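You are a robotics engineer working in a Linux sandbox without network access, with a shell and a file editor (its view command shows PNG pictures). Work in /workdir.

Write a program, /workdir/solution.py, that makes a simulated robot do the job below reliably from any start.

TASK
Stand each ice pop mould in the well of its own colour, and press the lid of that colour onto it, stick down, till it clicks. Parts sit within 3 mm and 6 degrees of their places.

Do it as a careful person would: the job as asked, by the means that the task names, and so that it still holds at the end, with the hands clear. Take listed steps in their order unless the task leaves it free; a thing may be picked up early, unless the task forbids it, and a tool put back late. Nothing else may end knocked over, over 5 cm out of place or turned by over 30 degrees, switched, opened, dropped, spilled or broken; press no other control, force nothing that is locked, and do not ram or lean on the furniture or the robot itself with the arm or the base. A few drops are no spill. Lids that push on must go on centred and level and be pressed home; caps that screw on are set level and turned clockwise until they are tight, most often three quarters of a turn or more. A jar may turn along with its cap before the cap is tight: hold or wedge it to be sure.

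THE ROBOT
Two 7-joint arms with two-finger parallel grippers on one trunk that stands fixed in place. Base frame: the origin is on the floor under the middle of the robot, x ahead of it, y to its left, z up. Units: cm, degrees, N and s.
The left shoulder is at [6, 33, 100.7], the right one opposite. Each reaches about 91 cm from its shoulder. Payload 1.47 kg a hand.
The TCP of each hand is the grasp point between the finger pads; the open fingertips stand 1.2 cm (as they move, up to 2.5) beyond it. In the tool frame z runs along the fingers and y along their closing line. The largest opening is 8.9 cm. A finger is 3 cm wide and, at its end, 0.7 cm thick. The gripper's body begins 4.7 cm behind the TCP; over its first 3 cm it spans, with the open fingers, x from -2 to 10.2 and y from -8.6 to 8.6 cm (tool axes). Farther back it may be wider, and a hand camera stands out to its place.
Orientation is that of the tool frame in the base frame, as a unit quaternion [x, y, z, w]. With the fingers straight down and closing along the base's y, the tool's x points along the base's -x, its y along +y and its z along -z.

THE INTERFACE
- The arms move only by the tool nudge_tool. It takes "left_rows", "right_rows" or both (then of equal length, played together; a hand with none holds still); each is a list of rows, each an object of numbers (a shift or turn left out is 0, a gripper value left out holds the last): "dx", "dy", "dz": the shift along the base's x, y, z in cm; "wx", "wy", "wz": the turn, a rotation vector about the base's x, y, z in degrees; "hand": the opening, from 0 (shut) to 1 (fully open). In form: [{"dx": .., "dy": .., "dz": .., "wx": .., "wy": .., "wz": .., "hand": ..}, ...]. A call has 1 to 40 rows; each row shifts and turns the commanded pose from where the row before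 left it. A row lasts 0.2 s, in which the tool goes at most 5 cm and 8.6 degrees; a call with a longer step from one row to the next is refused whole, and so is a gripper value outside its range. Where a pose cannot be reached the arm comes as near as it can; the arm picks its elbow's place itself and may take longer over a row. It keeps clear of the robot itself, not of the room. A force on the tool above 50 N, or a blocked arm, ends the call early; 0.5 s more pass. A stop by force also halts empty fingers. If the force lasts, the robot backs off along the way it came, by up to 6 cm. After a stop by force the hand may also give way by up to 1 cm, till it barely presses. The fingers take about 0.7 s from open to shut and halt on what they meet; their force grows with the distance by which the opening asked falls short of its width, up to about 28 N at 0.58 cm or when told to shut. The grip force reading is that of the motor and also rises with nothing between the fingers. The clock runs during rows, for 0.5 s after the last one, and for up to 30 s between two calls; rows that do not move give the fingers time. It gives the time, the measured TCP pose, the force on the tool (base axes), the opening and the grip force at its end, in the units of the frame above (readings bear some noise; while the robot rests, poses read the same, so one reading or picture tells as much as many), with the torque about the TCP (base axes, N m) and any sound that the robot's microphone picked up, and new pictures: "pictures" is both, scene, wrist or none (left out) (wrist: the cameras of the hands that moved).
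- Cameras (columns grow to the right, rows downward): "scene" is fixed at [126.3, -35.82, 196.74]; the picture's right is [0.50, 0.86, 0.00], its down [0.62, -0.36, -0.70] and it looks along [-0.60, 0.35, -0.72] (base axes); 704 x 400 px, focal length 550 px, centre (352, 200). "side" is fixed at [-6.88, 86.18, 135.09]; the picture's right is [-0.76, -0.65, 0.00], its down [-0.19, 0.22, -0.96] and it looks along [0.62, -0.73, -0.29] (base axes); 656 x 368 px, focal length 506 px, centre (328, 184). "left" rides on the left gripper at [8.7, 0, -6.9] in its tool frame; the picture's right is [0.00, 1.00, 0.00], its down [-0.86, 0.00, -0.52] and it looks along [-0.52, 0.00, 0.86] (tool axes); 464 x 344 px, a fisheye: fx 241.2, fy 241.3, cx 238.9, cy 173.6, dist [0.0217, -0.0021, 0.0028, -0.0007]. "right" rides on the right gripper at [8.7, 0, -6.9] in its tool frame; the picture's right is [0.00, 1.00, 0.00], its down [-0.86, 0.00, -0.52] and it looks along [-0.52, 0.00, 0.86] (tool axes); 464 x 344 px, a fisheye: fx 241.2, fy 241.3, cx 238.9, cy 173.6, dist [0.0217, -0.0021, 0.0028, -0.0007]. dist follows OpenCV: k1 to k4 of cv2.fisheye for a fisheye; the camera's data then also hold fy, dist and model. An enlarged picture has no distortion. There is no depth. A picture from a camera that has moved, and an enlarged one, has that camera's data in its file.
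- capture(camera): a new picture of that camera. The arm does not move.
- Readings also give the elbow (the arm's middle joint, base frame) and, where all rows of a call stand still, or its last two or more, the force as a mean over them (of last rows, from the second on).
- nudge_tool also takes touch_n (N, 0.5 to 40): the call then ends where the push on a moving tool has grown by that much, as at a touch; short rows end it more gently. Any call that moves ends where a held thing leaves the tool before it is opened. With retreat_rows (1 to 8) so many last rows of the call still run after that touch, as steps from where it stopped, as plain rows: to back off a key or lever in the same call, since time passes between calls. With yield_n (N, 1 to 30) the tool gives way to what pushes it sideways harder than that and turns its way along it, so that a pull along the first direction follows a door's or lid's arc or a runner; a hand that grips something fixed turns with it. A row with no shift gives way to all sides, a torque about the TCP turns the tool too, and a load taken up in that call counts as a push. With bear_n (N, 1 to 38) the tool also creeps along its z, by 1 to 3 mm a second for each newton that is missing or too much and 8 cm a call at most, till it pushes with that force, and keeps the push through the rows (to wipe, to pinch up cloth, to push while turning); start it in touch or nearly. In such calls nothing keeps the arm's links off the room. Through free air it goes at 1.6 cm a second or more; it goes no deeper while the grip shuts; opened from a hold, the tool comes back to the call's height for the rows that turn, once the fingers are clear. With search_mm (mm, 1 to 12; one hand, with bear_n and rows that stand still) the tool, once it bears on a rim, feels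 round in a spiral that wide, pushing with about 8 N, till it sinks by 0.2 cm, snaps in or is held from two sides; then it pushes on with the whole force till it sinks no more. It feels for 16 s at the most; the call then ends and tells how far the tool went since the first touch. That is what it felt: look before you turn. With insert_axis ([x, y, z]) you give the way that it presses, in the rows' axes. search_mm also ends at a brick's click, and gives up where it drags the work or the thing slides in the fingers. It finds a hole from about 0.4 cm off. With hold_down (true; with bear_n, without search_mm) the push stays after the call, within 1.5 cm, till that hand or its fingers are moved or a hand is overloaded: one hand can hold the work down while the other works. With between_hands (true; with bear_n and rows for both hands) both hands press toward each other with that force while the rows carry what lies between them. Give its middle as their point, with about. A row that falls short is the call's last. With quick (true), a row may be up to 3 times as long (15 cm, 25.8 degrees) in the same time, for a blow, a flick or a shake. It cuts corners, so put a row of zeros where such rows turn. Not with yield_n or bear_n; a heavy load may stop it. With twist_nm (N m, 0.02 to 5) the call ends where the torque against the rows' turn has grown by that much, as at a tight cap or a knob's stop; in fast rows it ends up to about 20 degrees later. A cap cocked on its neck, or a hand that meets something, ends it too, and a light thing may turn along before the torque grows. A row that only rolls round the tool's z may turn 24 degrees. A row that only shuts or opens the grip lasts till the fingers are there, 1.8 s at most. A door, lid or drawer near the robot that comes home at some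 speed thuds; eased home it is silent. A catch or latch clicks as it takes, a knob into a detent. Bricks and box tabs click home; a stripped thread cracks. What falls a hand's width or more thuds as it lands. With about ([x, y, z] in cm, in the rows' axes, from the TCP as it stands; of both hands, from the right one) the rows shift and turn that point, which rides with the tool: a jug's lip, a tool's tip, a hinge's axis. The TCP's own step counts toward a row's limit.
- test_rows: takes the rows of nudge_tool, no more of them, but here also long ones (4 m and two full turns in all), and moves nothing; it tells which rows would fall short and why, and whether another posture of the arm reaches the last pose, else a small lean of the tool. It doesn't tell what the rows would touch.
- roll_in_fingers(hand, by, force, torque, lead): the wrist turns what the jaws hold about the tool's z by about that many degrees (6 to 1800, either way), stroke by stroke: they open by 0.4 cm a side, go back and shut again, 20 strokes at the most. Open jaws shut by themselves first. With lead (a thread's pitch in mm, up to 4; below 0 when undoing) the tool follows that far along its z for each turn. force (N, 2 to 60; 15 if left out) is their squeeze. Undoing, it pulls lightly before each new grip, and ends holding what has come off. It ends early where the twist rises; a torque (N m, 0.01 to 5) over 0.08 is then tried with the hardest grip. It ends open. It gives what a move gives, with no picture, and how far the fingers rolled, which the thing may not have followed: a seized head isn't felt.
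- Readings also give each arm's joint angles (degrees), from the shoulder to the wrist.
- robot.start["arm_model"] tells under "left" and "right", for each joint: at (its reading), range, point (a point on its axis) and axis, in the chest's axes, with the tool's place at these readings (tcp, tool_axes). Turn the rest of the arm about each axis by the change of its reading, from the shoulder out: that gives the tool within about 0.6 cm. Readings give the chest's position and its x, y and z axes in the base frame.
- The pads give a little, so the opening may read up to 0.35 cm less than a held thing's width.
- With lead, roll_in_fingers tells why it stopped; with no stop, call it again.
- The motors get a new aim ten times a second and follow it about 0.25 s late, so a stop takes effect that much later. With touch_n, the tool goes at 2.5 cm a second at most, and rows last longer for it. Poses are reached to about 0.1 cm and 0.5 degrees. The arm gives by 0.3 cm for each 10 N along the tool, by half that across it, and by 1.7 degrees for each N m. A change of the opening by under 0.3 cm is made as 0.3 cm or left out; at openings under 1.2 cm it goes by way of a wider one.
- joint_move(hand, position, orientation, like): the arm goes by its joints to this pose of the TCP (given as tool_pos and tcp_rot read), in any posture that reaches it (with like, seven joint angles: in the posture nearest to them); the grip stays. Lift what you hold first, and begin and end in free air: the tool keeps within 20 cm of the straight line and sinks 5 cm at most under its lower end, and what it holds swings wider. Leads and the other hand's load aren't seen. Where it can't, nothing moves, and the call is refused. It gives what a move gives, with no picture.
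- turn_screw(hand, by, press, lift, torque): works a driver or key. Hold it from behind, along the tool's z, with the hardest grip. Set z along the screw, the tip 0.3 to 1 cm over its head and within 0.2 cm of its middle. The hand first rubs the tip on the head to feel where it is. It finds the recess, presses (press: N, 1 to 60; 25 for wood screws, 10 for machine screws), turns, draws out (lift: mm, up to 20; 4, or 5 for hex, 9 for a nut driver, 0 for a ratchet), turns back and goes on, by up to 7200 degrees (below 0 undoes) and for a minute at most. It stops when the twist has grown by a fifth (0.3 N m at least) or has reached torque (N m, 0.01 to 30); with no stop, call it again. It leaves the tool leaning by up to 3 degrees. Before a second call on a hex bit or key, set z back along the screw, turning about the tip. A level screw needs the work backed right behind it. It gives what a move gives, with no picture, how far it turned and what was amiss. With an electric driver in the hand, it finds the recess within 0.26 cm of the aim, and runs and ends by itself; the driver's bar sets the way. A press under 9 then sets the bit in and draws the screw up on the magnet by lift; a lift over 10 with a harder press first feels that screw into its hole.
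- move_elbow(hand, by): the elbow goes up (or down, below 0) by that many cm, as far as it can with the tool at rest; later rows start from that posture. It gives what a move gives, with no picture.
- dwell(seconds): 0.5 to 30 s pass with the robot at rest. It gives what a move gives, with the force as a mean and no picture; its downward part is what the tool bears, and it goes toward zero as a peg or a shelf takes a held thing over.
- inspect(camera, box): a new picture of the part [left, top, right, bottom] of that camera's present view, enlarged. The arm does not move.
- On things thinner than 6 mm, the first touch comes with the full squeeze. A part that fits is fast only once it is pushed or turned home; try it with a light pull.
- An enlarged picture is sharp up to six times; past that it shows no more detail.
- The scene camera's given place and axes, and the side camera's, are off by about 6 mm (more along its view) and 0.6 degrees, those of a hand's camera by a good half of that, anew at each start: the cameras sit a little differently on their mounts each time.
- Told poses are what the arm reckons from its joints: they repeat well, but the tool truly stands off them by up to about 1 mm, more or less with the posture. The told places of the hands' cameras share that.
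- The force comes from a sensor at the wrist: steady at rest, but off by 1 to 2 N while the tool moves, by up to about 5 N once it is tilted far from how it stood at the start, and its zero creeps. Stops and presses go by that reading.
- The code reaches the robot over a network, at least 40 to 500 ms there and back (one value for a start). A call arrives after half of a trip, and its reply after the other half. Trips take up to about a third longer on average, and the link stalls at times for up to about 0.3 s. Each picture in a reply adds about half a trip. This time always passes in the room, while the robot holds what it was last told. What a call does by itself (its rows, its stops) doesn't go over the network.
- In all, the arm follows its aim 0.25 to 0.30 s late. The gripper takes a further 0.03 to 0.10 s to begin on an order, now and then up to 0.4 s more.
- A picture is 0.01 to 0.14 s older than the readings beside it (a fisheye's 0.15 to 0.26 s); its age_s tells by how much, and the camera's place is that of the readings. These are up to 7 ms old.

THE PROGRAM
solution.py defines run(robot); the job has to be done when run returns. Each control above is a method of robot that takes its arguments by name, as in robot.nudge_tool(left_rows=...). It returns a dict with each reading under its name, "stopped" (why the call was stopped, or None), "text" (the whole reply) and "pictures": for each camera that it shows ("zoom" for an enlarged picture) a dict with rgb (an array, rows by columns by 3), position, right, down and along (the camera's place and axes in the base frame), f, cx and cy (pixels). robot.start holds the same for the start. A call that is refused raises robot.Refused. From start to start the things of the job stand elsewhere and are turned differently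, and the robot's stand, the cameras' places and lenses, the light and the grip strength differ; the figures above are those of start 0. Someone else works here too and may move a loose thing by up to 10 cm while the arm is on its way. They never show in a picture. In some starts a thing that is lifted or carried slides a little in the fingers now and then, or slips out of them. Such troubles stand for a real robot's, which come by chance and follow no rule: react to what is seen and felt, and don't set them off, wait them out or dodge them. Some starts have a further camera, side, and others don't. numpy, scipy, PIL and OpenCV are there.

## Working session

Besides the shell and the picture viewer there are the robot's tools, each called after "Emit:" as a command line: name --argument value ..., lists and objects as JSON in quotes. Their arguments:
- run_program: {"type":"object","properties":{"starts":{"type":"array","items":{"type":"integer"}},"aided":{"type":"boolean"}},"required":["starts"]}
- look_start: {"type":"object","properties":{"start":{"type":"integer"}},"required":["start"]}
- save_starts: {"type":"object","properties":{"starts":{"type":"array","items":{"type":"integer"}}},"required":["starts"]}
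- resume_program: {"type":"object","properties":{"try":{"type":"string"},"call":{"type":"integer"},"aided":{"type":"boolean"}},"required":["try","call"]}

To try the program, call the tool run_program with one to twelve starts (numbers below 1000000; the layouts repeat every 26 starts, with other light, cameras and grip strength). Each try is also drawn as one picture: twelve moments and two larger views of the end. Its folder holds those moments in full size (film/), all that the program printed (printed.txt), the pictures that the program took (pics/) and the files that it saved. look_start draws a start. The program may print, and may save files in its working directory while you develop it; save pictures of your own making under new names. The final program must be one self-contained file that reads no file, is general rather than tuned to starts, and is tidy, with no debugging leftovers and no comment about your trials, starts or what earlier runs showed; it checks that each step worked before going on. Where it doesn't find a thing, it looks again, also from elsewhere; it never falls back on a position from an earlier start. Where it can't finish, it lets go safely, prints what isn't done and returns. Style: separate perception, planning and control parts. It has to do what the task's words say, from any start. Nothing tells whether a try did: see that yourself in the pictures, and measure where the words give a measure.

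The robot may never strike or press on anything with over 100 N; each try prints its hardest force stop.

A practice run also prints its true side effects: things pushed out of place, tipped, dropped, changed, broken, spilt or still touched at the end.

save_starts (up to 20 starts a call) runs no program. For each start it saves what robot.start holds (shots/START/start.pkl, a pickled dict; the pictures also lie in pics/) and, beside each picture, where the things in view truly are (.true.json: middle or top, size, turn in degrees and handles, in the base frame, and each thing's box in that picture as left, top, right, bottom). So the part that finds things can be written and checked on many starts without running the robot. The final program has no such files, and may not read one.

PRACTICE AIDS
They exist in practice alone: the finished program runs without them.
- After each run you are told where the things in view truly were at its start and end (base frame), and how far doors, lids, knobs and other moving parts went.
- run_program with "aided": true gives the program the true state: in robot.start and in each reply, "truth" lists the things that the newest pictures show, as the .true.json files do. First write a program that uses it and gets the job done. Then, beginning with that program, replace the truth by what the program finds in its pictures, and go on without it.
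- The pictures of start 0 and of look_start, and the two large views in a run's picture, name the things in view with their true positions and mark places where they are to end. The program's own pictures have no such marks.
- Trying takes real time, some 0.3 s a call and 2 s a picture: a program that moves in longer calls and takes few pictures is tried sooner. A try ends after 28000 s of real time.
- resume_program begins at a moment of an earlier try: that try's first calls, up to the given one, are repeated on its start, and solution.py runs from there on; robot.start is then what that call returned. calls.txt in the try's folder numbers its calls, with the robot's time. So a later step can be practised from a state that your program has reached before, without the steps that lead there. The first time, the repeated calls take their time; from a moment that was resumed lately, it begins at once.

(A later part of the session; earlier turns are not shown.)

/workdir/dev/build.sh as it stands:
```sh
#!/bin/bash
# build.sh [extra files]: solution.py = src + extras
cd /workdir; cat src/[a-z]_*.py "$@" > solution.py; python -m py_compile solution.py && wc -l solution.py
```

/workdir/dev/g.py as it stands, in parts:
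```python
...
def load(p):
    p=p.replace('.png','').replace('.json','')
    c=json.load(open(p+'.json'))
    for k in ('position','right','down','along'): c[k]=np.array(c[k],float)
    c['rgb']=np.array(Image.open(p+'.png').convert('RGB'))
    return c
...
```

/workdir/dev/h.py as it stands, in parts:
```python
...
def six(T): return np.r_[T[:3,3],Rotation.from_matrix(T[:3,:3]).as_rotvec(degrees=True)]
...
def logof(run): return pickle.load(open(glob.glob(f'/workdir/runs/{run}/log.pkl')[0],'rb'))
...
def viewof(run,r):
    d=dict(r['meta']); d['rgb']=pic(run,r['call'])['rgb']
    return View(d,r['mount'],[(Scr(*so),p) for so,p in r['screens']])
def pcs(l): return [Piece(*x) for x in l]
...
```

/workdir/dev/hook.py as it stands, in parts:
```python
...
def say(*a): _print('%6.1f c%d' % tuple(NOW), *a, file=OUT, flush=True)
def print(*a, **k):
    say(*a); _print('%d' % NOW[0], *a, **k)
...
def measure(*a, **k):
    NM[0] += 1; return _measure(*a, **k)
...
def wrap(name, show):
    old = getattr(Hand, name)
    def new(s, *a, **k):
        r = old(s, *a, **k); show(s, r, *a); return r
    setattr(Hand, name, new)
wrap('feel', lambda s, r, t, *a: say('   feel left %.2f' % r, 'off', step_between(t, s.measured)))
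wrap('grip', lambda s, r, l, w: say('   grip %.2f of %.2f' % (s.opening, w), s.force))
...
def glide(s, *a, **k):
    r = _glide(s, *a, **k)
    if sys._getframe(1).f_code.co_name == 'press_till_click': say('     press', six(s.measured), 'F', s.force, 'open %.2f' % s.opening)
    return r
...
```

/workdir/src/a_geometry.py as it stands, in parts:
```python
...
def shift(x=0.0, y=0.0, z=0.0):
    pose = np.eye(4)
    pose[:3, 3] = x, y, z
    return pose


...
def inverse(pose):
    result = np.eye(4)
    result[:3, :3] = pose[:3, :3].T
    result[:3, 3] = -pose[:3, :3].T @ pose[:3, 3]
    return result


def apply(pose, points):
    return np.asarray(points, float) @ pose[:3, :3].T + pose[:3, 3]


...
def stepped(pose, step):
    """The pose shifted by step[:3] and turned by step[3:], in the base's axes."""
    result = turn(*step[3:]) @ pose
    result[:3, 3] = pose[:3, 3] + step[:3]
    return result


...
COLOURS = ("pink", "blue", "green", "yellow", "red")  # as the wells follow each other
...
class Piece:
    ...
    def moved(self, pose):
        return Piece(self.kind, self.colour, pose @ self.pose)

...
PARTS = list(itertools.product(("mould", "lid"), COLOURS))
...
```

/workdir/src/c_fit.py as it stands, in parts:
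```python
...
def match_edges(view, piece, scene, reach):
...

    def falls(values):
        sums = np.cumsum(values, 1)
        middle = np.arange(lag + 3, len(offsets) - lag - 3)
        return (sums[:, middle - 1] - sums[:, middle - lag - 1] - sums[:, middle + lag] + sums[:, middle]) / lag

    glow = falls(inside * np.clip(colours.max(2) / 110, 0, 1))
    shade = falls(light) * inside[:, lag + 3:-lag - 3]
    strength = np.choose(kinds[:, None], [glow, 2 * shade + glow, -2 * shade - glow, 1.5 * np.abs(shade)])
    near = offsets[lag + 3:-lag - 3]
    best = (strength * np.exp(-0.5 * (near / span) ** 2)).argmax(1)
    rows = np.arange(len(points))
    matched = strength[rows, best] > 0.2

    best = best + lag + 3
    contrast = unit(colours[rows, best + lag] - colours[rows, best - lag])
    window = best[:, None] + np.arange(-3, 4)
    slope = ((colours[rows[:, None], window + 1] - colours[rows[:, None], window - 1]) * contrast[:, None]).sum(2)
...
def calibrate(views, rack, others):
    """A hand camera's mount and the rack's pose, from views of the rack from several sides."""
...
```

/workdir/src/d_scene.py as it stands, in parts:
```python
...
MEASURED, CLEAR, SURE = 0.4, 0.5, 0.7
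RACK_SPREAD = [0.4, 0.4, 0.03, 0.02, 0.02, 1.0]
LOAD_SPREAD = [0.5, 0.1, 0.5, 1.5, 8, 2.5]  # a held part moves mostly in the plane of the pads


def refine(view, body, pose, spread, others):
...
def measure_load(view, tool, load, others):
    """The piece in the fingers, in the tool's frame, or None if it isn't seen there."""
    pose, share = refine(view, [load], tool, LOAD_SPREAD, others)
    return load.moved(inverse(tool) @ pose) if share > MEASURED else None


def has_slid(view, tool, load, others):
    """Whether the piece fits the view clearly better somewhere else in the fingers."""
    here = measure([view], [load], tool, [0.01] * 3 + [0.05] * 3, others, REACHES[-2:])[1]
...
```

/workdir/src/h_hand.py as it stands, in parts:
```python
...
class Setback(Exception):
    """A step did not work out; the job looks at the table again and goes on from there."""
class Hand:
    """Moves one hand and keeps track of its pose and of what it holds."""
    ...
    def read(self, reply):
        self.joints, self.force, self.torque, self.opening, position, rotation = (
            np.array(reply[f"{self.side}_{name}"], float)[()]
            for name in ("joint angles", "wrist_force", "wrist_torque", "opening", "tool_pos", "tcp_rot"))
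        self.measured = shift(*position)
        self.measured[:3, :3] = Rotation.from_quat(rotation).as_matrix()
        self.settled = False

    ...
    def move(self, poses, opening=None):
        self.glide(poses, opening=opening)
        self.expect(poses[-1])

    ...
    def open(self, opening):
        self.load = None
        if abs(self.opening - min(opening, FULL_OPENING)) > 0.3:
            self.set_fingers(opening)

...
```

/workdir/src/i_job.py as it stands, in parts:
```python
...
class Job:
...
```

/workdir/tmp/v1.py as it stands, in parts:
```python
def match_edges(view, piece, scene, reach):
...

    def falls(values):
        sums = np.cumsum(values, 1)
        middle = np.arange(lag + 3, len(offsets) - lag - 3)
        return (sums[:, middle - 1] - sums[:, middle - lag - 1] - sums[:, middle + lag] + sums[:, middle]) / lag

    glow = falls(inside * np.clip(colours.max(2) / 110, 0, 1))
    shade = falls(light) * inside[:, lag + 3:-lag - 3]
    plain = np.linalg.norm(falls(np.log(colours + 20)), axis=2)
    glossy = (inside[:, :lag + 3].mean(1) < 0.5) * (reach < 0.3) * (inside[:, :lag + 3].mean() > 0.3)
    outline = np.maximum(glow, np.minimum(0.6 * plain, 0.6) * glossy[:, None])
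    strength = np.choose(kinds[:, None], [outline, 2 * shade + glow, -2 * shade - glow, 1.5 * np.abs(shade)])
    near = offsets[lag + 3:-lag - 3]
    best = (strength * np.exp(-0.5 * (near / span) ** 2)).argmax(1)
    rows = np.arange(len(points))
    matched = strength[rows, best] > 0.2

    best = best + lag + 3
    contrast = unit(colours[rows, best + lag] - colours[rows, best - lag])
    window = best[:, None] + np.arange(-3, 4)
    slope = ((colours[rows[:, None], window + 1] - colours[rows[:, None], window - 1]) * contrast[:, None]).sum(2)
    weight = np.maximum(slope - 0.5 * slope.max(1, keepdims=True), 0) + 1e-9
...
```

View /workdir/tmp/m.png

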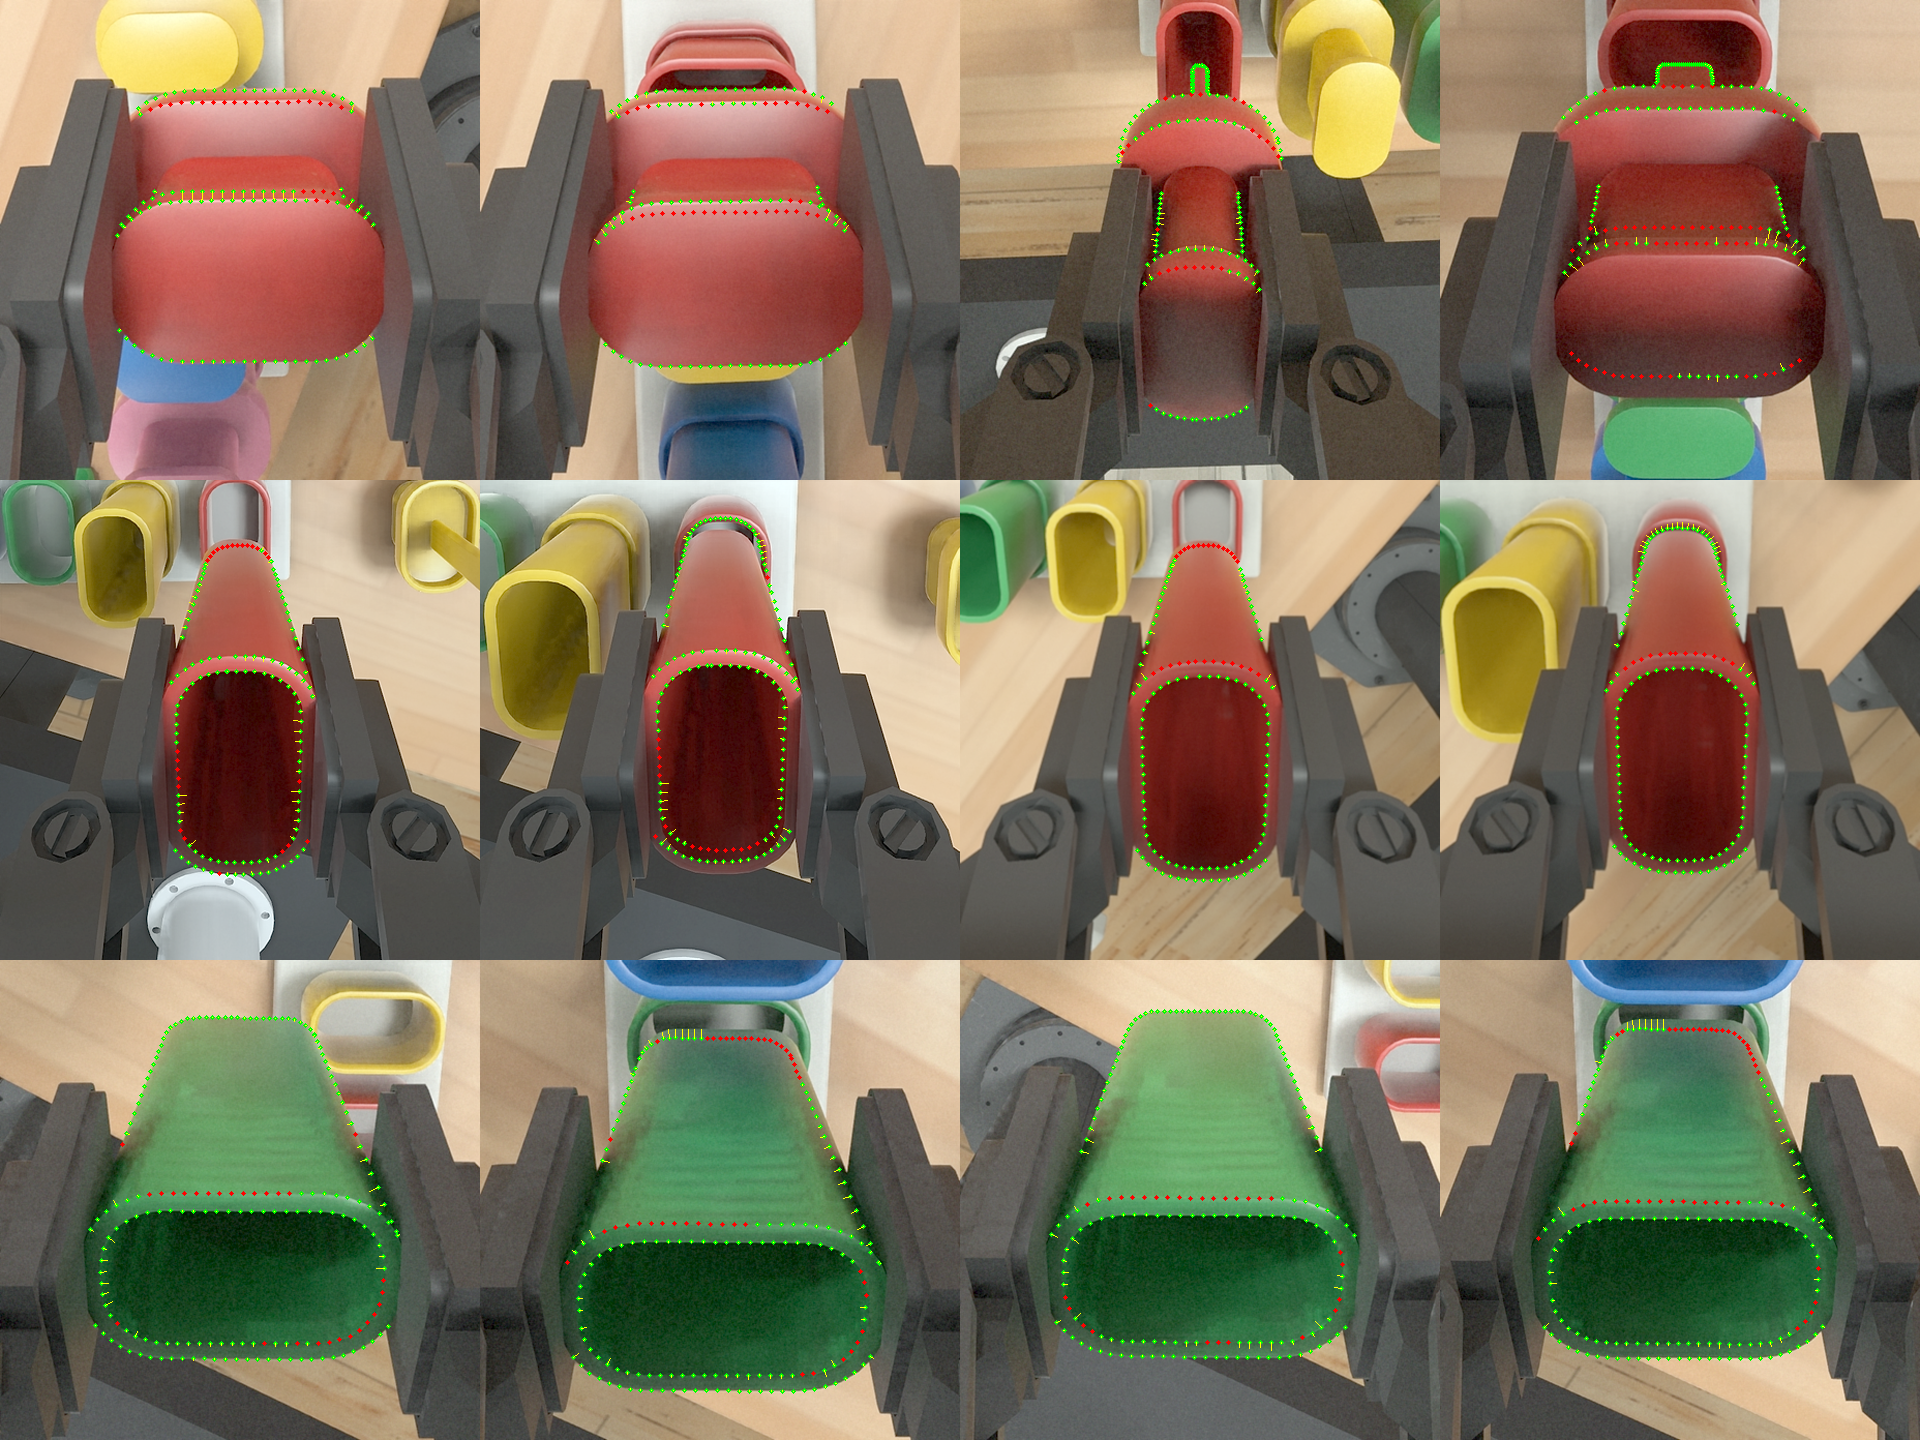

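```bash
cd /workdir; cat > tmp/t4.py <<'EOF'
exec(open('/workdir/dev/h.py').read())
for d in sorted(glob.glob('/workdir/runs/018*/log.pkl')):
    run=d.split('/')[-2]; R=[r for r in pickle.load(open(d,'rb')) if r['what']=='measure']
    t=''
    for a,b in zip(R,R[1:]):
        if a['by']=='measure_loose' and b['by']=='measure_load' and b['body'][0][0]=='mould':
            L=b['body'][0][2]; N=inverse(b['pose'])@b['result'][0]@L
            ends=abs(L[1,0])>.7; lean=np.degrees(np.arctan2(L[0,2],-L[2,2]))
            t+=' %s%s%+3.0f top%s tip%s|'%(b['body'][0][1][0],'E' if ends else 's',lean,(apply(N,[0,0,8.43])-apply(L,[0,0,8.43]))[[0,2]],(N[:3,3]-L[:3,3])[:2])
    print(run[9:],t)
EOF
python tmp/t4.py; sed -n 36,100p runs/018_start10/printed.txt | grep -v "^.*       (" | cut -c1-200
```

```text
0  ps -0 top[-0.08 -0.69] tip[-0.06 -0.01]| bs -0 top[-0.11 -0.33] tip[-0.15  0.02]| gE+15 top[-0.1  -0.02] tip[-0.07 -0.05]| yE -0 top[-0.09 -0.12] tip[-0.14 -0.01]| rE-55 top[ 0.   -0.17] tip[0.04 0.06]|
1  ps -0 top[ 0.   -0.08] tip[-0.   -0.06]| bs -0 top[ 0.04 -0.15] tip[0.02 0.01]| ys+15 top[0.02 0.07] tip[-0.13 -0.06]| rs+15 top[-0.13  0.13] tip[-0.33  0.02]| gs-45 top[-0.79  1.57] tip[ 1.12 -0.05]|
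10  ps-15 top[-0.04 -0.06] tip[-0.01 -0.04]| bs-15 top[-0.08  0.  ] tip[-0.14 -0.03]| gE+15 top[-0.11  0.03] tip[-0.19 -0.12]| gs+15 top[ 0.18 -0.7 ] tip[ 0.36 -0.  ]| ys+15 top[ 0.01 -0.05] tip[0.01 0.09]| rs+15 top[-0.06 -0.01] tip[-0.15  0.1 ]|
11  pE+15 top[-0.02  0.01] tip[-0.05  0.02]| bs+28 top[ 0.09 -0.06] tip[0.2  0.11]| gE+15 top[-0.05  0.06] tip[-0.05 -0.07]| yE+28 top[ 0.02 -0.03] tip[-0.03  0.03]| rs+40 top[0.03 0.04] tip[0.11 0.05]|
12  ps+15 top[ 0.05 -0.04] tip[0.02 0.04]| bs+28 top[ 0.13 -0.03] tip[ 0.08 -0.01]| gs+15 top[ 0.02 -0.25] tip[0.93 0.09]| yE+40 top[ 0.22 -0.1 ] tip[ 0.4  -0.19]| rs+55 top[ 0.11 -0.03] tip[0.03 0.02]|
13  ps+28 top[ 0.05 -0.06] tip[ 0.06 -0.01]| bs-28 top[ 0.01 -0.01] tip[ 0.   -0.04]| gs+15 top[ 0.   -0.07] tip[0.03 0.01]| ys+15 top[ 0.04 -0.08] tip[0.01 0.08]| rs+15 top[-0.15 -0.  ] tip[-0.32  0.04]|
14  pE -0 top[ 0.06 -0.03] tip[0.07 0.05]| bs+15 top[-0.02 -0.02] tip[-0.03  0.04]| gE+15 top[-0.02 -0.  ] tip[-0.06  0.01]| ys -0 top[-0.03 -0.21] tip[-0.    0.07]| rs -0 top[-0.03 -0.09] tip[-0.03  0.06]|
15  ps+15 top[0.03 0.04] tip[ 0.03 -0.06]| bE -0 top[ 0.01 -0.07] tip[0.   0.06]| gs -0 top[0.07 0.01] tip[0.04 0.02]| yE -0 top[-0.1 -0.1] tip[-0.04  0.08]| rs -0 top[ 0.09 -0.09] tip[0.17 0.03]|
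2  ps+28 top[ 0.04 -0.05] tip[0.07 0.  ]| bE-15 top[-0.06  0.04] tip[-0.08  0.14]| gE-15 top[-0.04  0.04] tip[0.   0.14]| ys+15 top[-0.06 -0.  ] tip[-0.08  0.03]| rs+15 top[-0.08 -0.01] tip[-0.14  0.07]|
3  ps -0 top[ 0.06 -0.1 ] tip[ 0.02 -0.05]| bs -0 top[-0.01 -0.05] tip[-0.08  0.02]| gs+15 top[-0.02  0.  ] tip[-0.03  0.02]| ys -0 top[-0.09 -0.06] tip[-0.17  0.11]| rE -0 top[-0.02 -0.11] tip[-0.08  0.06]|
4  ps+15 top[ 0.11 -0.45] tip[0.62 0.01]| bs -0 top[ 0.05 -0.01] tip[-0.08  0.03]| gE+15 top[-0.03 -0.05] tip[0.02 0.03]| ys+15 top[0.09 0.06] tip[0.04 0.08]| rE+15 top[0.1 0.1] tip[0.06 0.09]|
5  ps -0 top[-0.02 -0.24] tip[-0.    0.02]| bE+15 top[-0.03 -0.04] tip[-0.26 -0.07]| gE -0 top[-0.06 -0.19] tip[ 0.02 -0.  ]| ys+15 top[-0.09  0.07] tip[-0.09 -0.05]| rs+28 top[-0.05  0.02] tip[-0.02  0.01]|
 168.4 c72    feel left 0.00 off [ 0.    0.08 -0.04 -0.13  0.58  0.2 ]
 170.3 c73    grip 4.52 of 4.56 [0.  0.1 0.5]
 172.3 c74 PLAN ('mould', 'green') Visit  0.13 [57.7  -1.79 99.21] [0.84 0.48 0.26] [ 0.23  0.13 -0.97] [ 57.7   -1.79 110.19] [ 39.  28.   0.  60. -14.  87.  69.] cpu 0.0
 175.1 c77     measure_load ('mould', 'green') p32 [-0.11  0.01  0.03  0.66 -0.57  1.  ] 0.65 n7 cpu 0.3
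 175.1 c78     measure_rack ('well', 'pink') p33 [-0.07 -0.08  0.01  0.   -0.    0.34] 0.66 n5 cpu 0.8
 181.4 c80     measure_load ('mould', 'green') p34 [-0.03 -0.    0.02  0.15 -0.5   0.36] 0.63 n7 cpu 0.3
 186.5 c82    feel left 3.37 off [-0.05 -0.08  3.37  0.16  0.1   0.05]
Setback: the green mould met something 2.9 cm too high.
 202.7 c93 parts: missing [] seated [('mould', 'blue'), ('mould', 'pink')] cpu 9.2
 202.7 c93 PLAN ('mould', 'green') Visit  0.24 [57.9  -1.75 99.28] [0.83 0.49 0.27] [ 0.24  0.13 -0.96] [ 52.91   1.59 110.25] [ 40.  12.   0.  82. -15.  80.  72.] cpu 0.0
 216.4 c96     measure_load ('mould', 'green') p41 [ 0.1  -0.01 -0.08 -0.5   0.84 -0.9 ] 0.71 n1 cpu 0.0
 216.4 c97     measure_rack ('well', 'pink') p42 [ 0.01 -0.03  0.01  0.   -0.   -0.08] 0.58 n5 cpu 1.0
 222.1 c99     measure_load ('mould', 'green') p43 [-0.11  0.   -0.41  0.59 -0.49  0.93] 0.56 n7 cpu 0.4
 224.7 c101     measure_load ('mould', 'green') p44 [-0.04  0.    0.03  0.2  -0.36  0.32] 0.56 n7 cpu 0.3
 229.9 c103    feel left 3.51 off [ 0.02 -0.09  3.51 -0.48 -0.27 -0.13]
Setback: the green mould met something 3.0 cm too high.
 246.5 c114 parts: missing [] seated [('mould', 'blue'), ('mould', 'pink')] cpu 9.9
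 246.5 c114 PLAN ('mould', 'green') Visit  0.53 [58.04 -1.68 98.82] [0.83 0.49 0.26] [ 0.24  0.12 -0.96] [ 48.89   4.42 109.8 ] [ 40.   2.   0.  96. -15.  77.  73.] cpu 0.0
 262.1 c117     measure_load ('mould', 'green') p51 [ 0.15  0.01 -0.11 -0.74  1.28 -0.79] 0.71 n1 cpu 0.1
 262.1 c118     measure_rack ('well', 'pink') p52 [-0.03 -0.    0.02  0.    0.   -0.11] 0.50 n6 cpu 1.1
 268.2 c120     measure_load ('mould', 'green') p53 [-0.17 -0.01  0.11  0.8  -1.5   0.96] 0.55 n7 cpu 0.3
 271.6 c122     measure_load ('mould', 'green') p54 [ 0.01  0.   -0.01  0.02 -0.    0.04] 0.51 n7 cpu 0.3
 276.8 c124    feel left 3.52 off [ 0.01 -0.04  3.52  0.09  0.24  0.16]
Setback: the green mould met something 3.0 cm too high.
 305.1 c143 parts: missing [] seated [('mould', 'blue'), ('mould', 'pink')] cpu 13.8
 305.1 c143 PLAN ('mould', 'green') Visit  2.38 [58.07 -1.69 98.85] [0.83 0.49 0.27] [ 0.24  0.12 -0.96] [ 58.07  -1.69 109.83] [ 39.  27.   0.  62. -14.  85.  70.] cpu 0.0
 327.5 c146     measure_load ('mould', 'green') p65 [ 0.05  0.01 -0.04 -0.3   0.38 -0.49] 0.53 n7 cpu 0.4
 327.5 c147     measure_rack ('well', 'pink') p66 [-0.03  0.03 -0.    0.   -0.    0.39] 0.69 n5 cpu 1.0
 333.2 c149     measure_load ('mould', 'green') p67 [-0.05 -0.01  0.03  0.27 -0.63  0.46] 0.57 n7 cpu 0.4
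 338.3 c151    feel left 3.24 off [ 0.06  0.02  3.24 -0.03  0.08 -0.06]
Setback: the green mould met something 2.7 cm too high.
 369.7 c170 parts: missing [] seated [('mould', 'blue'), ('mould', 'pink')] cpu 15.1
 398.2 c173    feel left 0.00 off [ 0.06  0.03 -0.02  0.19 -0.48  0.23]
 401.9 c175 PLAN ('mould', 'green') Fetch  0.96 left 2.76 [47.2   2.23 97.7 ] [0.96 0.   0.27] [ 0.27  0.   -0.96] [ 47.2    2.23 110.24] [ 41.  -3.   0. 101. -11.  70.  44.] cpu 2.5
 407.7 c178     measure_loose ('mould', 'green') p78 [ 0.02  0.44  0.3   0.02  0.13 -1.52] 0.77 n1 cpu 0.0
 414.5 c180    feel left 0.00 off [ 0.03 -0.06 -0.02  0.07  0.18  0.06]
 416.1 c181    grip 2.71 of 2.76 [-0.1 -0.1  0.9]
```

```bash
cd /workdir; python - <<'EOF'
s=open('/workdir/tmp/v1.py').read()
s=s.replace("outline = np.maximum(glow, np.minimum","outline = np.maximum(glow * np.minimum(plain / 0.25, 1), np.minimum").replace("(reach < 0.3) * ","")
open('/workdir/tmp/v2.py','w').write(s)
s+='''
_refine=refine
def refine(view,body,pose,spread,others):
    free=_refine(view,body,pose,spread,others)
    tight=measure([view],body,pose,[0.5,0.05,0.5,0.2,0.2,1.0],others)
    return tight if tight[1]>free[1]-0.06 else free
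'''
open('/workdir/tmp/v3.py','w').write(s)
s=open('/workdir/dev/loads.py').read()
s=s.replace("                if P:\n","                if P and (run[9:],a['views'][0]['call']) not in(('0',97),('3',102),('5',99)):\n")
open('/workdir/dev/loads.py','w').write(s)
EOF
export OMP_NUM_THREADS=1; (python dev/loads.py 018 tmp/v2.py > tmp/a.txt 2>&1 &); python dev/loads.py 018 tmp/v3.py > tmp/b.txt 2>&1; sleep 1; cat tmp/a.txt; echo; cat tmp/b.txt
```

```text
mould pink   12 share 0.72 0.73 min 0.60 0.62 g-n [0.01 0.01 0.01] moved [0.06 0.05 0.14]
mould blue   12 share 0.77 0.74 min 0.69 0.63 g-n [0.07 0.01 0.03] moved [0.11 0.05 0.1 ]
mould green  15 share 0.72 0.70 min 0.52 0.56 g-n [0.09 0.03 0.02] moved [0.19 0.08 0.06]
mould yellow 12 share 0.74 0.75 min 0.65 0.69 g-n [0.02 0.01 0.01] moved [0.1  0.08 0.09]
mould red    12 share 0.75 0.74 min 0.60 0.54 g-n [0.08 0.01 0.02] moved [0.14 0.06 0.09]
lid pink   12 share 0.67 0.63 min 0.55 0.48 g-n [0.02 0.01 0.01] gate [0.13 0.07 0.06] near [0.15 0.07 0.06]
lid blue   13 share 0.72 0.72 min 0.60 0.66 g-n [0.02 0.02 0.02] gate [0.08 0.07 0.05] near [0.11 0.06 0.05]
lid green  11 share 0.70 0.70 min 0.58 0.65 g-n [0.02 0.01 0.02] gate [0.1  0.09 0.07] near [0.1  0.08 0.08]
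lid yellow 12 share 0.69 0.69 min 0.53 0.58 g-n [0.02 0.01 0.02] gate [0.12 0.04 0.04] near [0.13 0.05 0.05]
lid red    15 share 0.64 0.65 min 0.50 0.47 g-n [0.04 0.02 0.02] gate [0.09 0.12 0.06] near [0.1  0.12 0.08]
   start1 ('mould', 'red') 46 0.60 0.57 [-0.23 -0.12 -0.3 ] [nan nan nan] [nan nan nan]
   start1 ('lid', 'red') 94 0.58 0.61 [-0.05 -0.03  0.  ] [-0.04 -0.   -0.38] [-0.01 -0.05 -0.41]
   start10 ('mould', 'green') 32 0.69 0.63 [ 0.3   0.12 -0.04] [nan nan nan] [nan nan nan]
   start10 ('mould', 'green') 41 0.73 0.57 [0.13 0.1  0.43] [nan nan nan] [nan nan nan]
   start10 ('mould', 'green') 51 0.71 0.56 [ 0.36  0.15 -0.05] [nan nan nan] [nan nan nan]
   start12 ('mould', 'yellow') 39 0.77 0.88 [ 0.6  -0.1   0.36] [nan nan nan] [nan nan nan]
   start13 ('mould', 'red') 48 0.70 0.74 [-0.48  0.06  0.06] [nan nan nan] [nan nan nan]
   start5 ('mould', 'blue') 25 0.76 0.63 [ 0.51  0.2  -0.09] [nan nan nan] [nan nan nan]
   start5 ('lid', 'green') 73 0.82 0.78 [-0.11  0.    0.14] [0.37 0.24 0.14] [0.19 0.24 0.1 ]
   start5 ('lid', 'red') 108 0.73 0.75 [-0.01 -0.02 -0.02] [-0.02  0.23  0.05] [-0.01  0.22  0.05]

mould pink   12 share 0.71 0.71 min 0.59 0.61 g-n [0.01 0.01 0.01] moved [0.06 0.05 0.14]
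mould blue   12 share 0.75 0.74 min 0.67 0.66 g-n [0.03 0.01 0.02] moved [0.1  0.06 0.09]
mould green  15 share 0.72 0.69 min 0.53 0.55 g-n [0.03 0.01 0.02] moved [0.16 0.08 0.06]
mould yellow 12 share 0.71 0.74 min 0.64 0.67 g-n [0.04 0.01 0.02] moved [0.12 0.08 0.09]
mould red    12 share 0.74 0.74 min 0.60 0.57 g-n [0.05 0.01 0.03] moved [0.07 0.06 0.09]
lid pink   12 share 0.65 0.62 min 0.53 0.48 g-n [0.02 0.01 0.02] gate [0.13 0.08 0.07] near [0.14 0.07 0.06]
lid blue   13 share 0.72 0.71 min 0.56 0.67 g-n [0.03 0.01 0.01] gate [0.08 0.07 0.04] near [0.13 0.06 0.05]
lid green  11 share 0.69 0.68 min 0.57 0.60 g-n [0.03 0.01 0.03] gate [0.11 0.08 0.07] near [0.08 0.08 0.08]
lid yellow 12 share 0.68 0.67 min 0.51 0.55 g-n [0.02 0.   0.01] gate [0.13 0.05 0.04] near [0.14 0.05 0.04]
lid red    15 share 0.63 0.64 min 0.47 0.47 g-n [0.05 0.01 0.04] gate [0.1  0.12 0.08] near [0.1  0.12 0.08]
   start1 ('mould', 'red') 46 0.60 0.57 [-0.2  -0.11 -0.3 ] [nan nan nan] [nan nan nan]
   start1 ('lid', 'red') 94 0.58 0.59 [-0.09  0.01  0.06] [-0.05  0.   -0.42] [-0.06 -0.05 -0.51]
   start10 ('mould', 'green') 41 0.73 0.56 [0.2  0.11 0.44] [nan nan nan] [nan nan nan]
   start10 ('mould', 'green') 51 0.71 0.55 [ 0.32  0.14 -0.05] [nan nan nan] [nan nan nan]
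   start12 ('mould', 'yellow') 39 0.77 0.88 [0.39 0.01 0.24] [nan nan nan] [nan nan nan]
   start13 ('mould', 'red') 48 0.66 0.74 [-0.26  0.09  0.04] [nan nan nan] [nan nan nan]
   start5 ('lid', 'green') 73 0.82 0.76 [-0.17  0.01  0.33] [0.37 0.24 0.13] [ 0.03  0.24 -0.01]
   start5 ('lid', 'red') 108 0.73 0.75 [-0.01 -0.02 -0.02] [-0.02  0.23  0.05] [-0.01  0.22  0.05]
```

```bash
cd /workdir; python - <<'EOF'
def sub(f,a,b,n=1):
    s=open(f).read(); assert s.count(a)>=1,(f,a); open(f,'w').write(s.replace(a,b) if n==0 else s.replace(a,b,n))
sub('src/c_fit.py','''    strength = np.choose(kinds[:, None], [glow, 2 * shade + glow, -2 * shade - glow, 1.5 * np.abs(shade)])
''','''    plain = np.linalg.norm(falls(np.log(colours + 20)), axis=2)
    coloured = inside[:, :lag + 3].mean(1, keepdims=True)
    glossy = (coloured < 0.5) & (coloured.mean() > 0.3)  # where gloss hides the colour, any contrast will do
    outline = np.maximum(glow * np.minimum(4 * plain, 1), 0.6 * np.minimum(plain, 1) * glossy)
    strength = np.choose(kinds[:, None], [outline, 2 * shade + glow, -2 * shade - glow, 1.5 * np.abs(shade)])
''')
sub('src/d_scene.py','''    pose, share = refine(view, [load], tool, LOAD_SPREAD, others)
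    return load.moved(inverse(tool) @ pose) if share > MEASURED else None
''','''    pose, share = refine(view, [load], tool, LOAD_SPREAD, others)
    unturned, unturned_share = measure([view], [load], tool, UNTURNED_SPREAD, others)
    if unturned_share > share - 0.06:  # a turn is believed only where it shows
        pose = unturned
    return load.moved(inverse(tool) @ pose) if share > MEASURED else None
''')
sub('src/d_scene.py','''plane of the pads
''','''plane of the pads
UNTURNED_SPREAD = [0.5, 0.05, 0.5, 0.2, 0.2, 1.0]
''')
EOF
cat > dev/refit.py <<'EOF'
exec(open('/workdir/dev/h.py').read())
S={}
for run in sys.argv[1:]:
    for r in logof(run):
        if r['what']=='calibrate':
            m,rack,sh=calibrate([viewof(run,v) for v in r['views']],r['pose'],[]); print(run,'cal',six(inverse(r['result'][0])@m),'%.2f>%.2f'%(r['result'][2],sh))
        if r['what']=='measure' and r['by']!='measure_load':
            v=viewof(run,r['views'][0]); B=pcs(r['body']); pose,share=refine(v,B,r['pose'],r['spread'],pcs(r['others']))
            d=six(inverse(r['result'][0])@pose); S.setdefault((r['by'],B[0].kind),[]).append(np.r_[r['result'][1],share,np.abs(d)])
            if np.abs(d[:3]).max()>.1 or abs(share-r['result'][1])>.15 or share<.52: print('  ',run,r['by'],B[0].part,r['views'][0]['call'],d,'%.2f>%.2f'%(r['result'][1],share))
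for k,v in S.items(): print(k,len(v),np.mean(v,0))
EOF
export OMP_NUM_THREADS=1; (python dev/refit.py 018_start{0,1,2,3,4,5} > tmp/a.txt 2>&1 &); python dev/refit.py 018_start1{0,1,2,3,4,5} > tmp/b.txt 2>&1; sleep 8; cat tmp/a.txt; echo; cat tmp/b.txt
```

```text
018_start0 cal [-0. -0.  0. -0.  0.  0.] 0.65>0.65
018_start0 cal [-0.  0.  0.  0.  0.  0.] 0.62>0.62
018_start1 cal [-0.  0.  0.  0.  0. -0.] 0.69>0.69
018_start1 cal [-0.   -0.   -0.   -0.    0.   -0.01] 0.64>0.64
   018_start1 measure_rack ('well', 'pink') 58 [-0.   -0.   -0.   -0.   -0.    0.02] 0.42>0.44
   018_start1 measure_loose ('mould', 'green') 60 [ 0.   -0.2   0.    3.93 -0.3  -0.15] 0.34>0.34
   018_start1 measure_seated ('mould', 'red') 95 [ 0.    0.    0.01  0.03 -0.02  0.02] 0.75>0.91
018_start2 cal [ 0.  0.  0.  0. -0. -0.] 0.64>0.64
018_start2 cal [-0.   -0.   -0.   -0.    0.01  0.02] 0.56>0.57
018_start3 cal [-0. -0.  0. -0.  0. -0.] 0.60>0.60
018_start3 cal [-0.  0.  0.  0.  0.  0.] 0.67>0.66
018_start4 cal [ 0.  0. -0.  0. -0. -0.] 0.60>0.59
018_start4 cal [-0.   -0.   -0.   -0.    0.    0.01] 0.64>0.64
018_start5 cal [-0.  0.  0.  0.  0. -0.] 0.59>0.59
018_start5 cal [-0.   -0.   -0.01 -0.    0.01 -0.  ] 0.66>0.67
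   018_start5 measure_rack ('well', 'pink') 26 [-0. -0. -0.  0. -0. -0.] 0.51>0.51
('measure_loose', 'mould') 34 [0.84 0.86 0.   0.01 0.   0.15 0.05 0.02]
('measure_rack', 'well') 30 [0.6  0.61 0.   0.   0.   0.   0.   0.  ]
('measure_seated', 'mould') 62 [0.94 0.95 0.   0.   0.   0.   0.   0.  ]
('measure_loose', 'lid') 33 [0.71 0.71 0.   0.   0.   0.   0.   0.  ]
('measure_seated', 'lid') 29 [0.71 0.73 0.   0.   0.   0.   0.01 0.01]

018_start10 cal [ 0.   -0.   -0.   -0.   -0.01 -0.01] 0.60>0.60
018_start10 cal [-0. -0. -0. -0.  0.  0.] 0.55>0.55
   018_start10 measure_rack ('well', 'pink') 52 [-0.  0. -0. -0.  0.  0.] 0.50>0.50
018_start11 cal [-0. -0. -0. -0.  0. -0.] 0.59>0.59
018_start11 cal [ 0.  0.  0.  0. -0.  0.] 0.56>0.56
018_start12 cal [-0.  0.  0.  0.  0.  0.] 0.63>0.63
018_start12 cal [-0.  0. -0.  0.  0. -0.] 0.59>0.59
018_start13 cal [-0. -0. -0. -0.  0.  0.] 0.62>0.62
018_start13 cal [ 0.    0.   -0.    0.   -0.   -0.01] 0.61>0.61
   018_start13 measure_loose ('mould', 'blue') 25 [-0.01 -0.    0.   -0.03  0.1   0.05] 0.72>0.89
   018_start13 measure_rack ('well', 'pink') 28 [-0.  0. -0. -0.  0. -0.] 0.49>0.49
018_start14 cal [-0. -0.  0. -0.  0.  0.] 0.63>0.63
018_start14 cal [-0.    0.   -0.    0.    0.    0.01] 0.67>0.66
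018_start15 cal [ 0.  0. -0.  0. -0. -0.] 0.61>0.61
018_start15 cal [ 0.   -0.    0.   -0.   -0.01 -0.02] 0.57>0.57
('measure_loose', 'mould') 32 [0.89 0.9  0.   0.   0.   0.02 0.02 0.01]
('measure_rack', 'well') 34 [0.59 0.59 0.   0.   0.   0.   0.   0.  ]
('measure_seated', 'mould') 60 [0.94 0.94 0.   0.   0.   0.   0.   0.  ]
('measure_loose', 'lid') 33 [0.72 0.72 0.   0.   0.   0.   0.   0.01]
('measure_seated', 'lid') 30 [0.7  0.71 0.   0.   0.   0.01 0.02 0.02]
```

```bash
cd /workdir; cat > dev/drop.py <<'EOF'


# ---- development test: let some parts fall, to practise picking them up ----
TEST = {}
_init = Job.__init__
def init(s, robot):
    _init(s, robot)
    rng = np.random.default_rng(int(abs(robot.start['left_tool_pos'][0]) * 1000))
    cols = [COLOURS[k] for k in rng.permutation(5)[:2]]
    TEST.update(rng=rng, parts=[p for p in PARTS if p[1] in cols], dropped=set()); print('testing', cols)
Job.__init__ = init
_next = Job.next_step
def nxt(s):
    for p in PARTS:
        if p not in TEST['parts']: s.efforts[p] = s.EFFORT
    if all(p in s.scene.seated for p in TEST['parts']): s.efforts['end'] = 1000; return None
    return _next(s)
Job.next_step = nxt
_back = Hand.back_out
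def back(s):
    if sys._getframe(1).f_code.co_name == 'pick' and s.load.part not in TEST['dropped']:
        TEST['dropped'].add(s.load.part); rng = TEST['rng']; a = rng.uniform(0, 6.28)
        s.move([shift(z=3) @ s.pose, stepped(s.pose, [0, 0, 5, 20 * np.cos(a), 20 * np.sin(a), 0])])
        part = s.load.part; s.open(s.opening + 2); s.glide([shift(z=4) @ s.pose])
        raise Setback('TEST drop of %s' % (part,))
    _back(s)
Hand.back_out = back
EOF
python - <<'EOF'
s=open('/workdir/dev/hook.py').read()
s=s.replace("wrap('feel'","""_slid = has_slid
def has_slid(*a):
    r = _slid(*a)
    if r: say('   SLID')
    return r
_ml = measure_load
def measure_load(view, tool, load, others):
    r = _ml(view, tool, load, others)
    if r: say('      load', six(r.pose @ inverse(load.pose)))
    return r
wrap('feel'""",1)
open('/workdir/dev/hook.py','w').write(s)
EOF
dev/build.sh dev/hook.py dev/drop.py; export OMP_NUM_THREADS=1; (timeout 280 python dev/mc.py mould 2,78,91,5,7 > tmp/a.txt 2>&1 &); timeout 280 python dev/dry.py tmp/layouts.pkl 2 9 19 8; cat tmp/a.txt; cp -r src bak/src06
```

```text
1960 solution.py
2 True 36s [64.  4.] 122 mp: Ls28 28(0.1) | mb: Ls15 15(1.0) | mg: Ls15 15(0.7) | my: Ls15 15(0.7) | mr: Ls15 15(0.7) | lp: Rs0>s 28(0.4) | lb: Rs0~>s 15(0.8) | lg: Rs15~>s 15(0.6) | ly: Rs0>s 15(0.6) | lr: Rs15~>s 15(0.6)
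9 True 35s [68. -2.] -17 mp: Ls28 28(0.2) | mb: Ls28 28(0.7) | mg: Ls28 28(0.7) | my: Ls28 28(0.7) | mr: Ls28 28(0.7) | lp: Rs0~>s~ 28(0.5) | lb: Rs0>s~ 28(0.8) | lg: Rs15>s 28(0.7) | ly: Rs0>s~ 28(0.7) | lr: Rs0>s~ 15(1.0)
19 True 36s [68. -8.] 81 mp: Re40 40(0.1) | mb: Re28 28(0.2) | mg: Le40 40(0.5) | my: Le15 15(0.6) | mr: Le15 15(0.2) | lp: Rs15 RELAY15(0.4) Ls0>e~ 40(0.3) | lb: Rs0>e~ 40(0.6) | lg: Rs15>e~ 28(0.8) | ly: Rs15>e~ 28(0.5) | lr: Rs15>e 15(0.5)
8 True 38s [63. -2.] 141 mp: Ls15 15(0.4) | mb: Le28~ 28(1.2) | mg: Ls15 15(0.7) | my: Ls15 15(0.8) | mr: Ls15 15(0.7) | lp: Rs0~>s 15(0.6) | lb: Rs0>s~ 15(0.7) | lg: Rs15~>s~ 15(0.7) | ly: Rs0~>s 15(0.6) | lr: Rs15~>s 15(0.6)
2 16 rest 1 [60. -6.] dir 126 6s mb: Re18>e~ 15(0.3)
78 14 rest 2 [61.  5.] dir 166 7s mg: Rs18>s~ 15(0.9)
91 14 rest 2 [58. 11.] dir -149 6s mb: Ls2>s~ 0(0.7)
5 13 rest 2 [46. 36.] dir -71 6s mr: Ls22>e 0(0.1)
7 18 rest 2 [49. 32.] dir 18 6s my: Ls18>s~ 15(0.9)
bad 0
```

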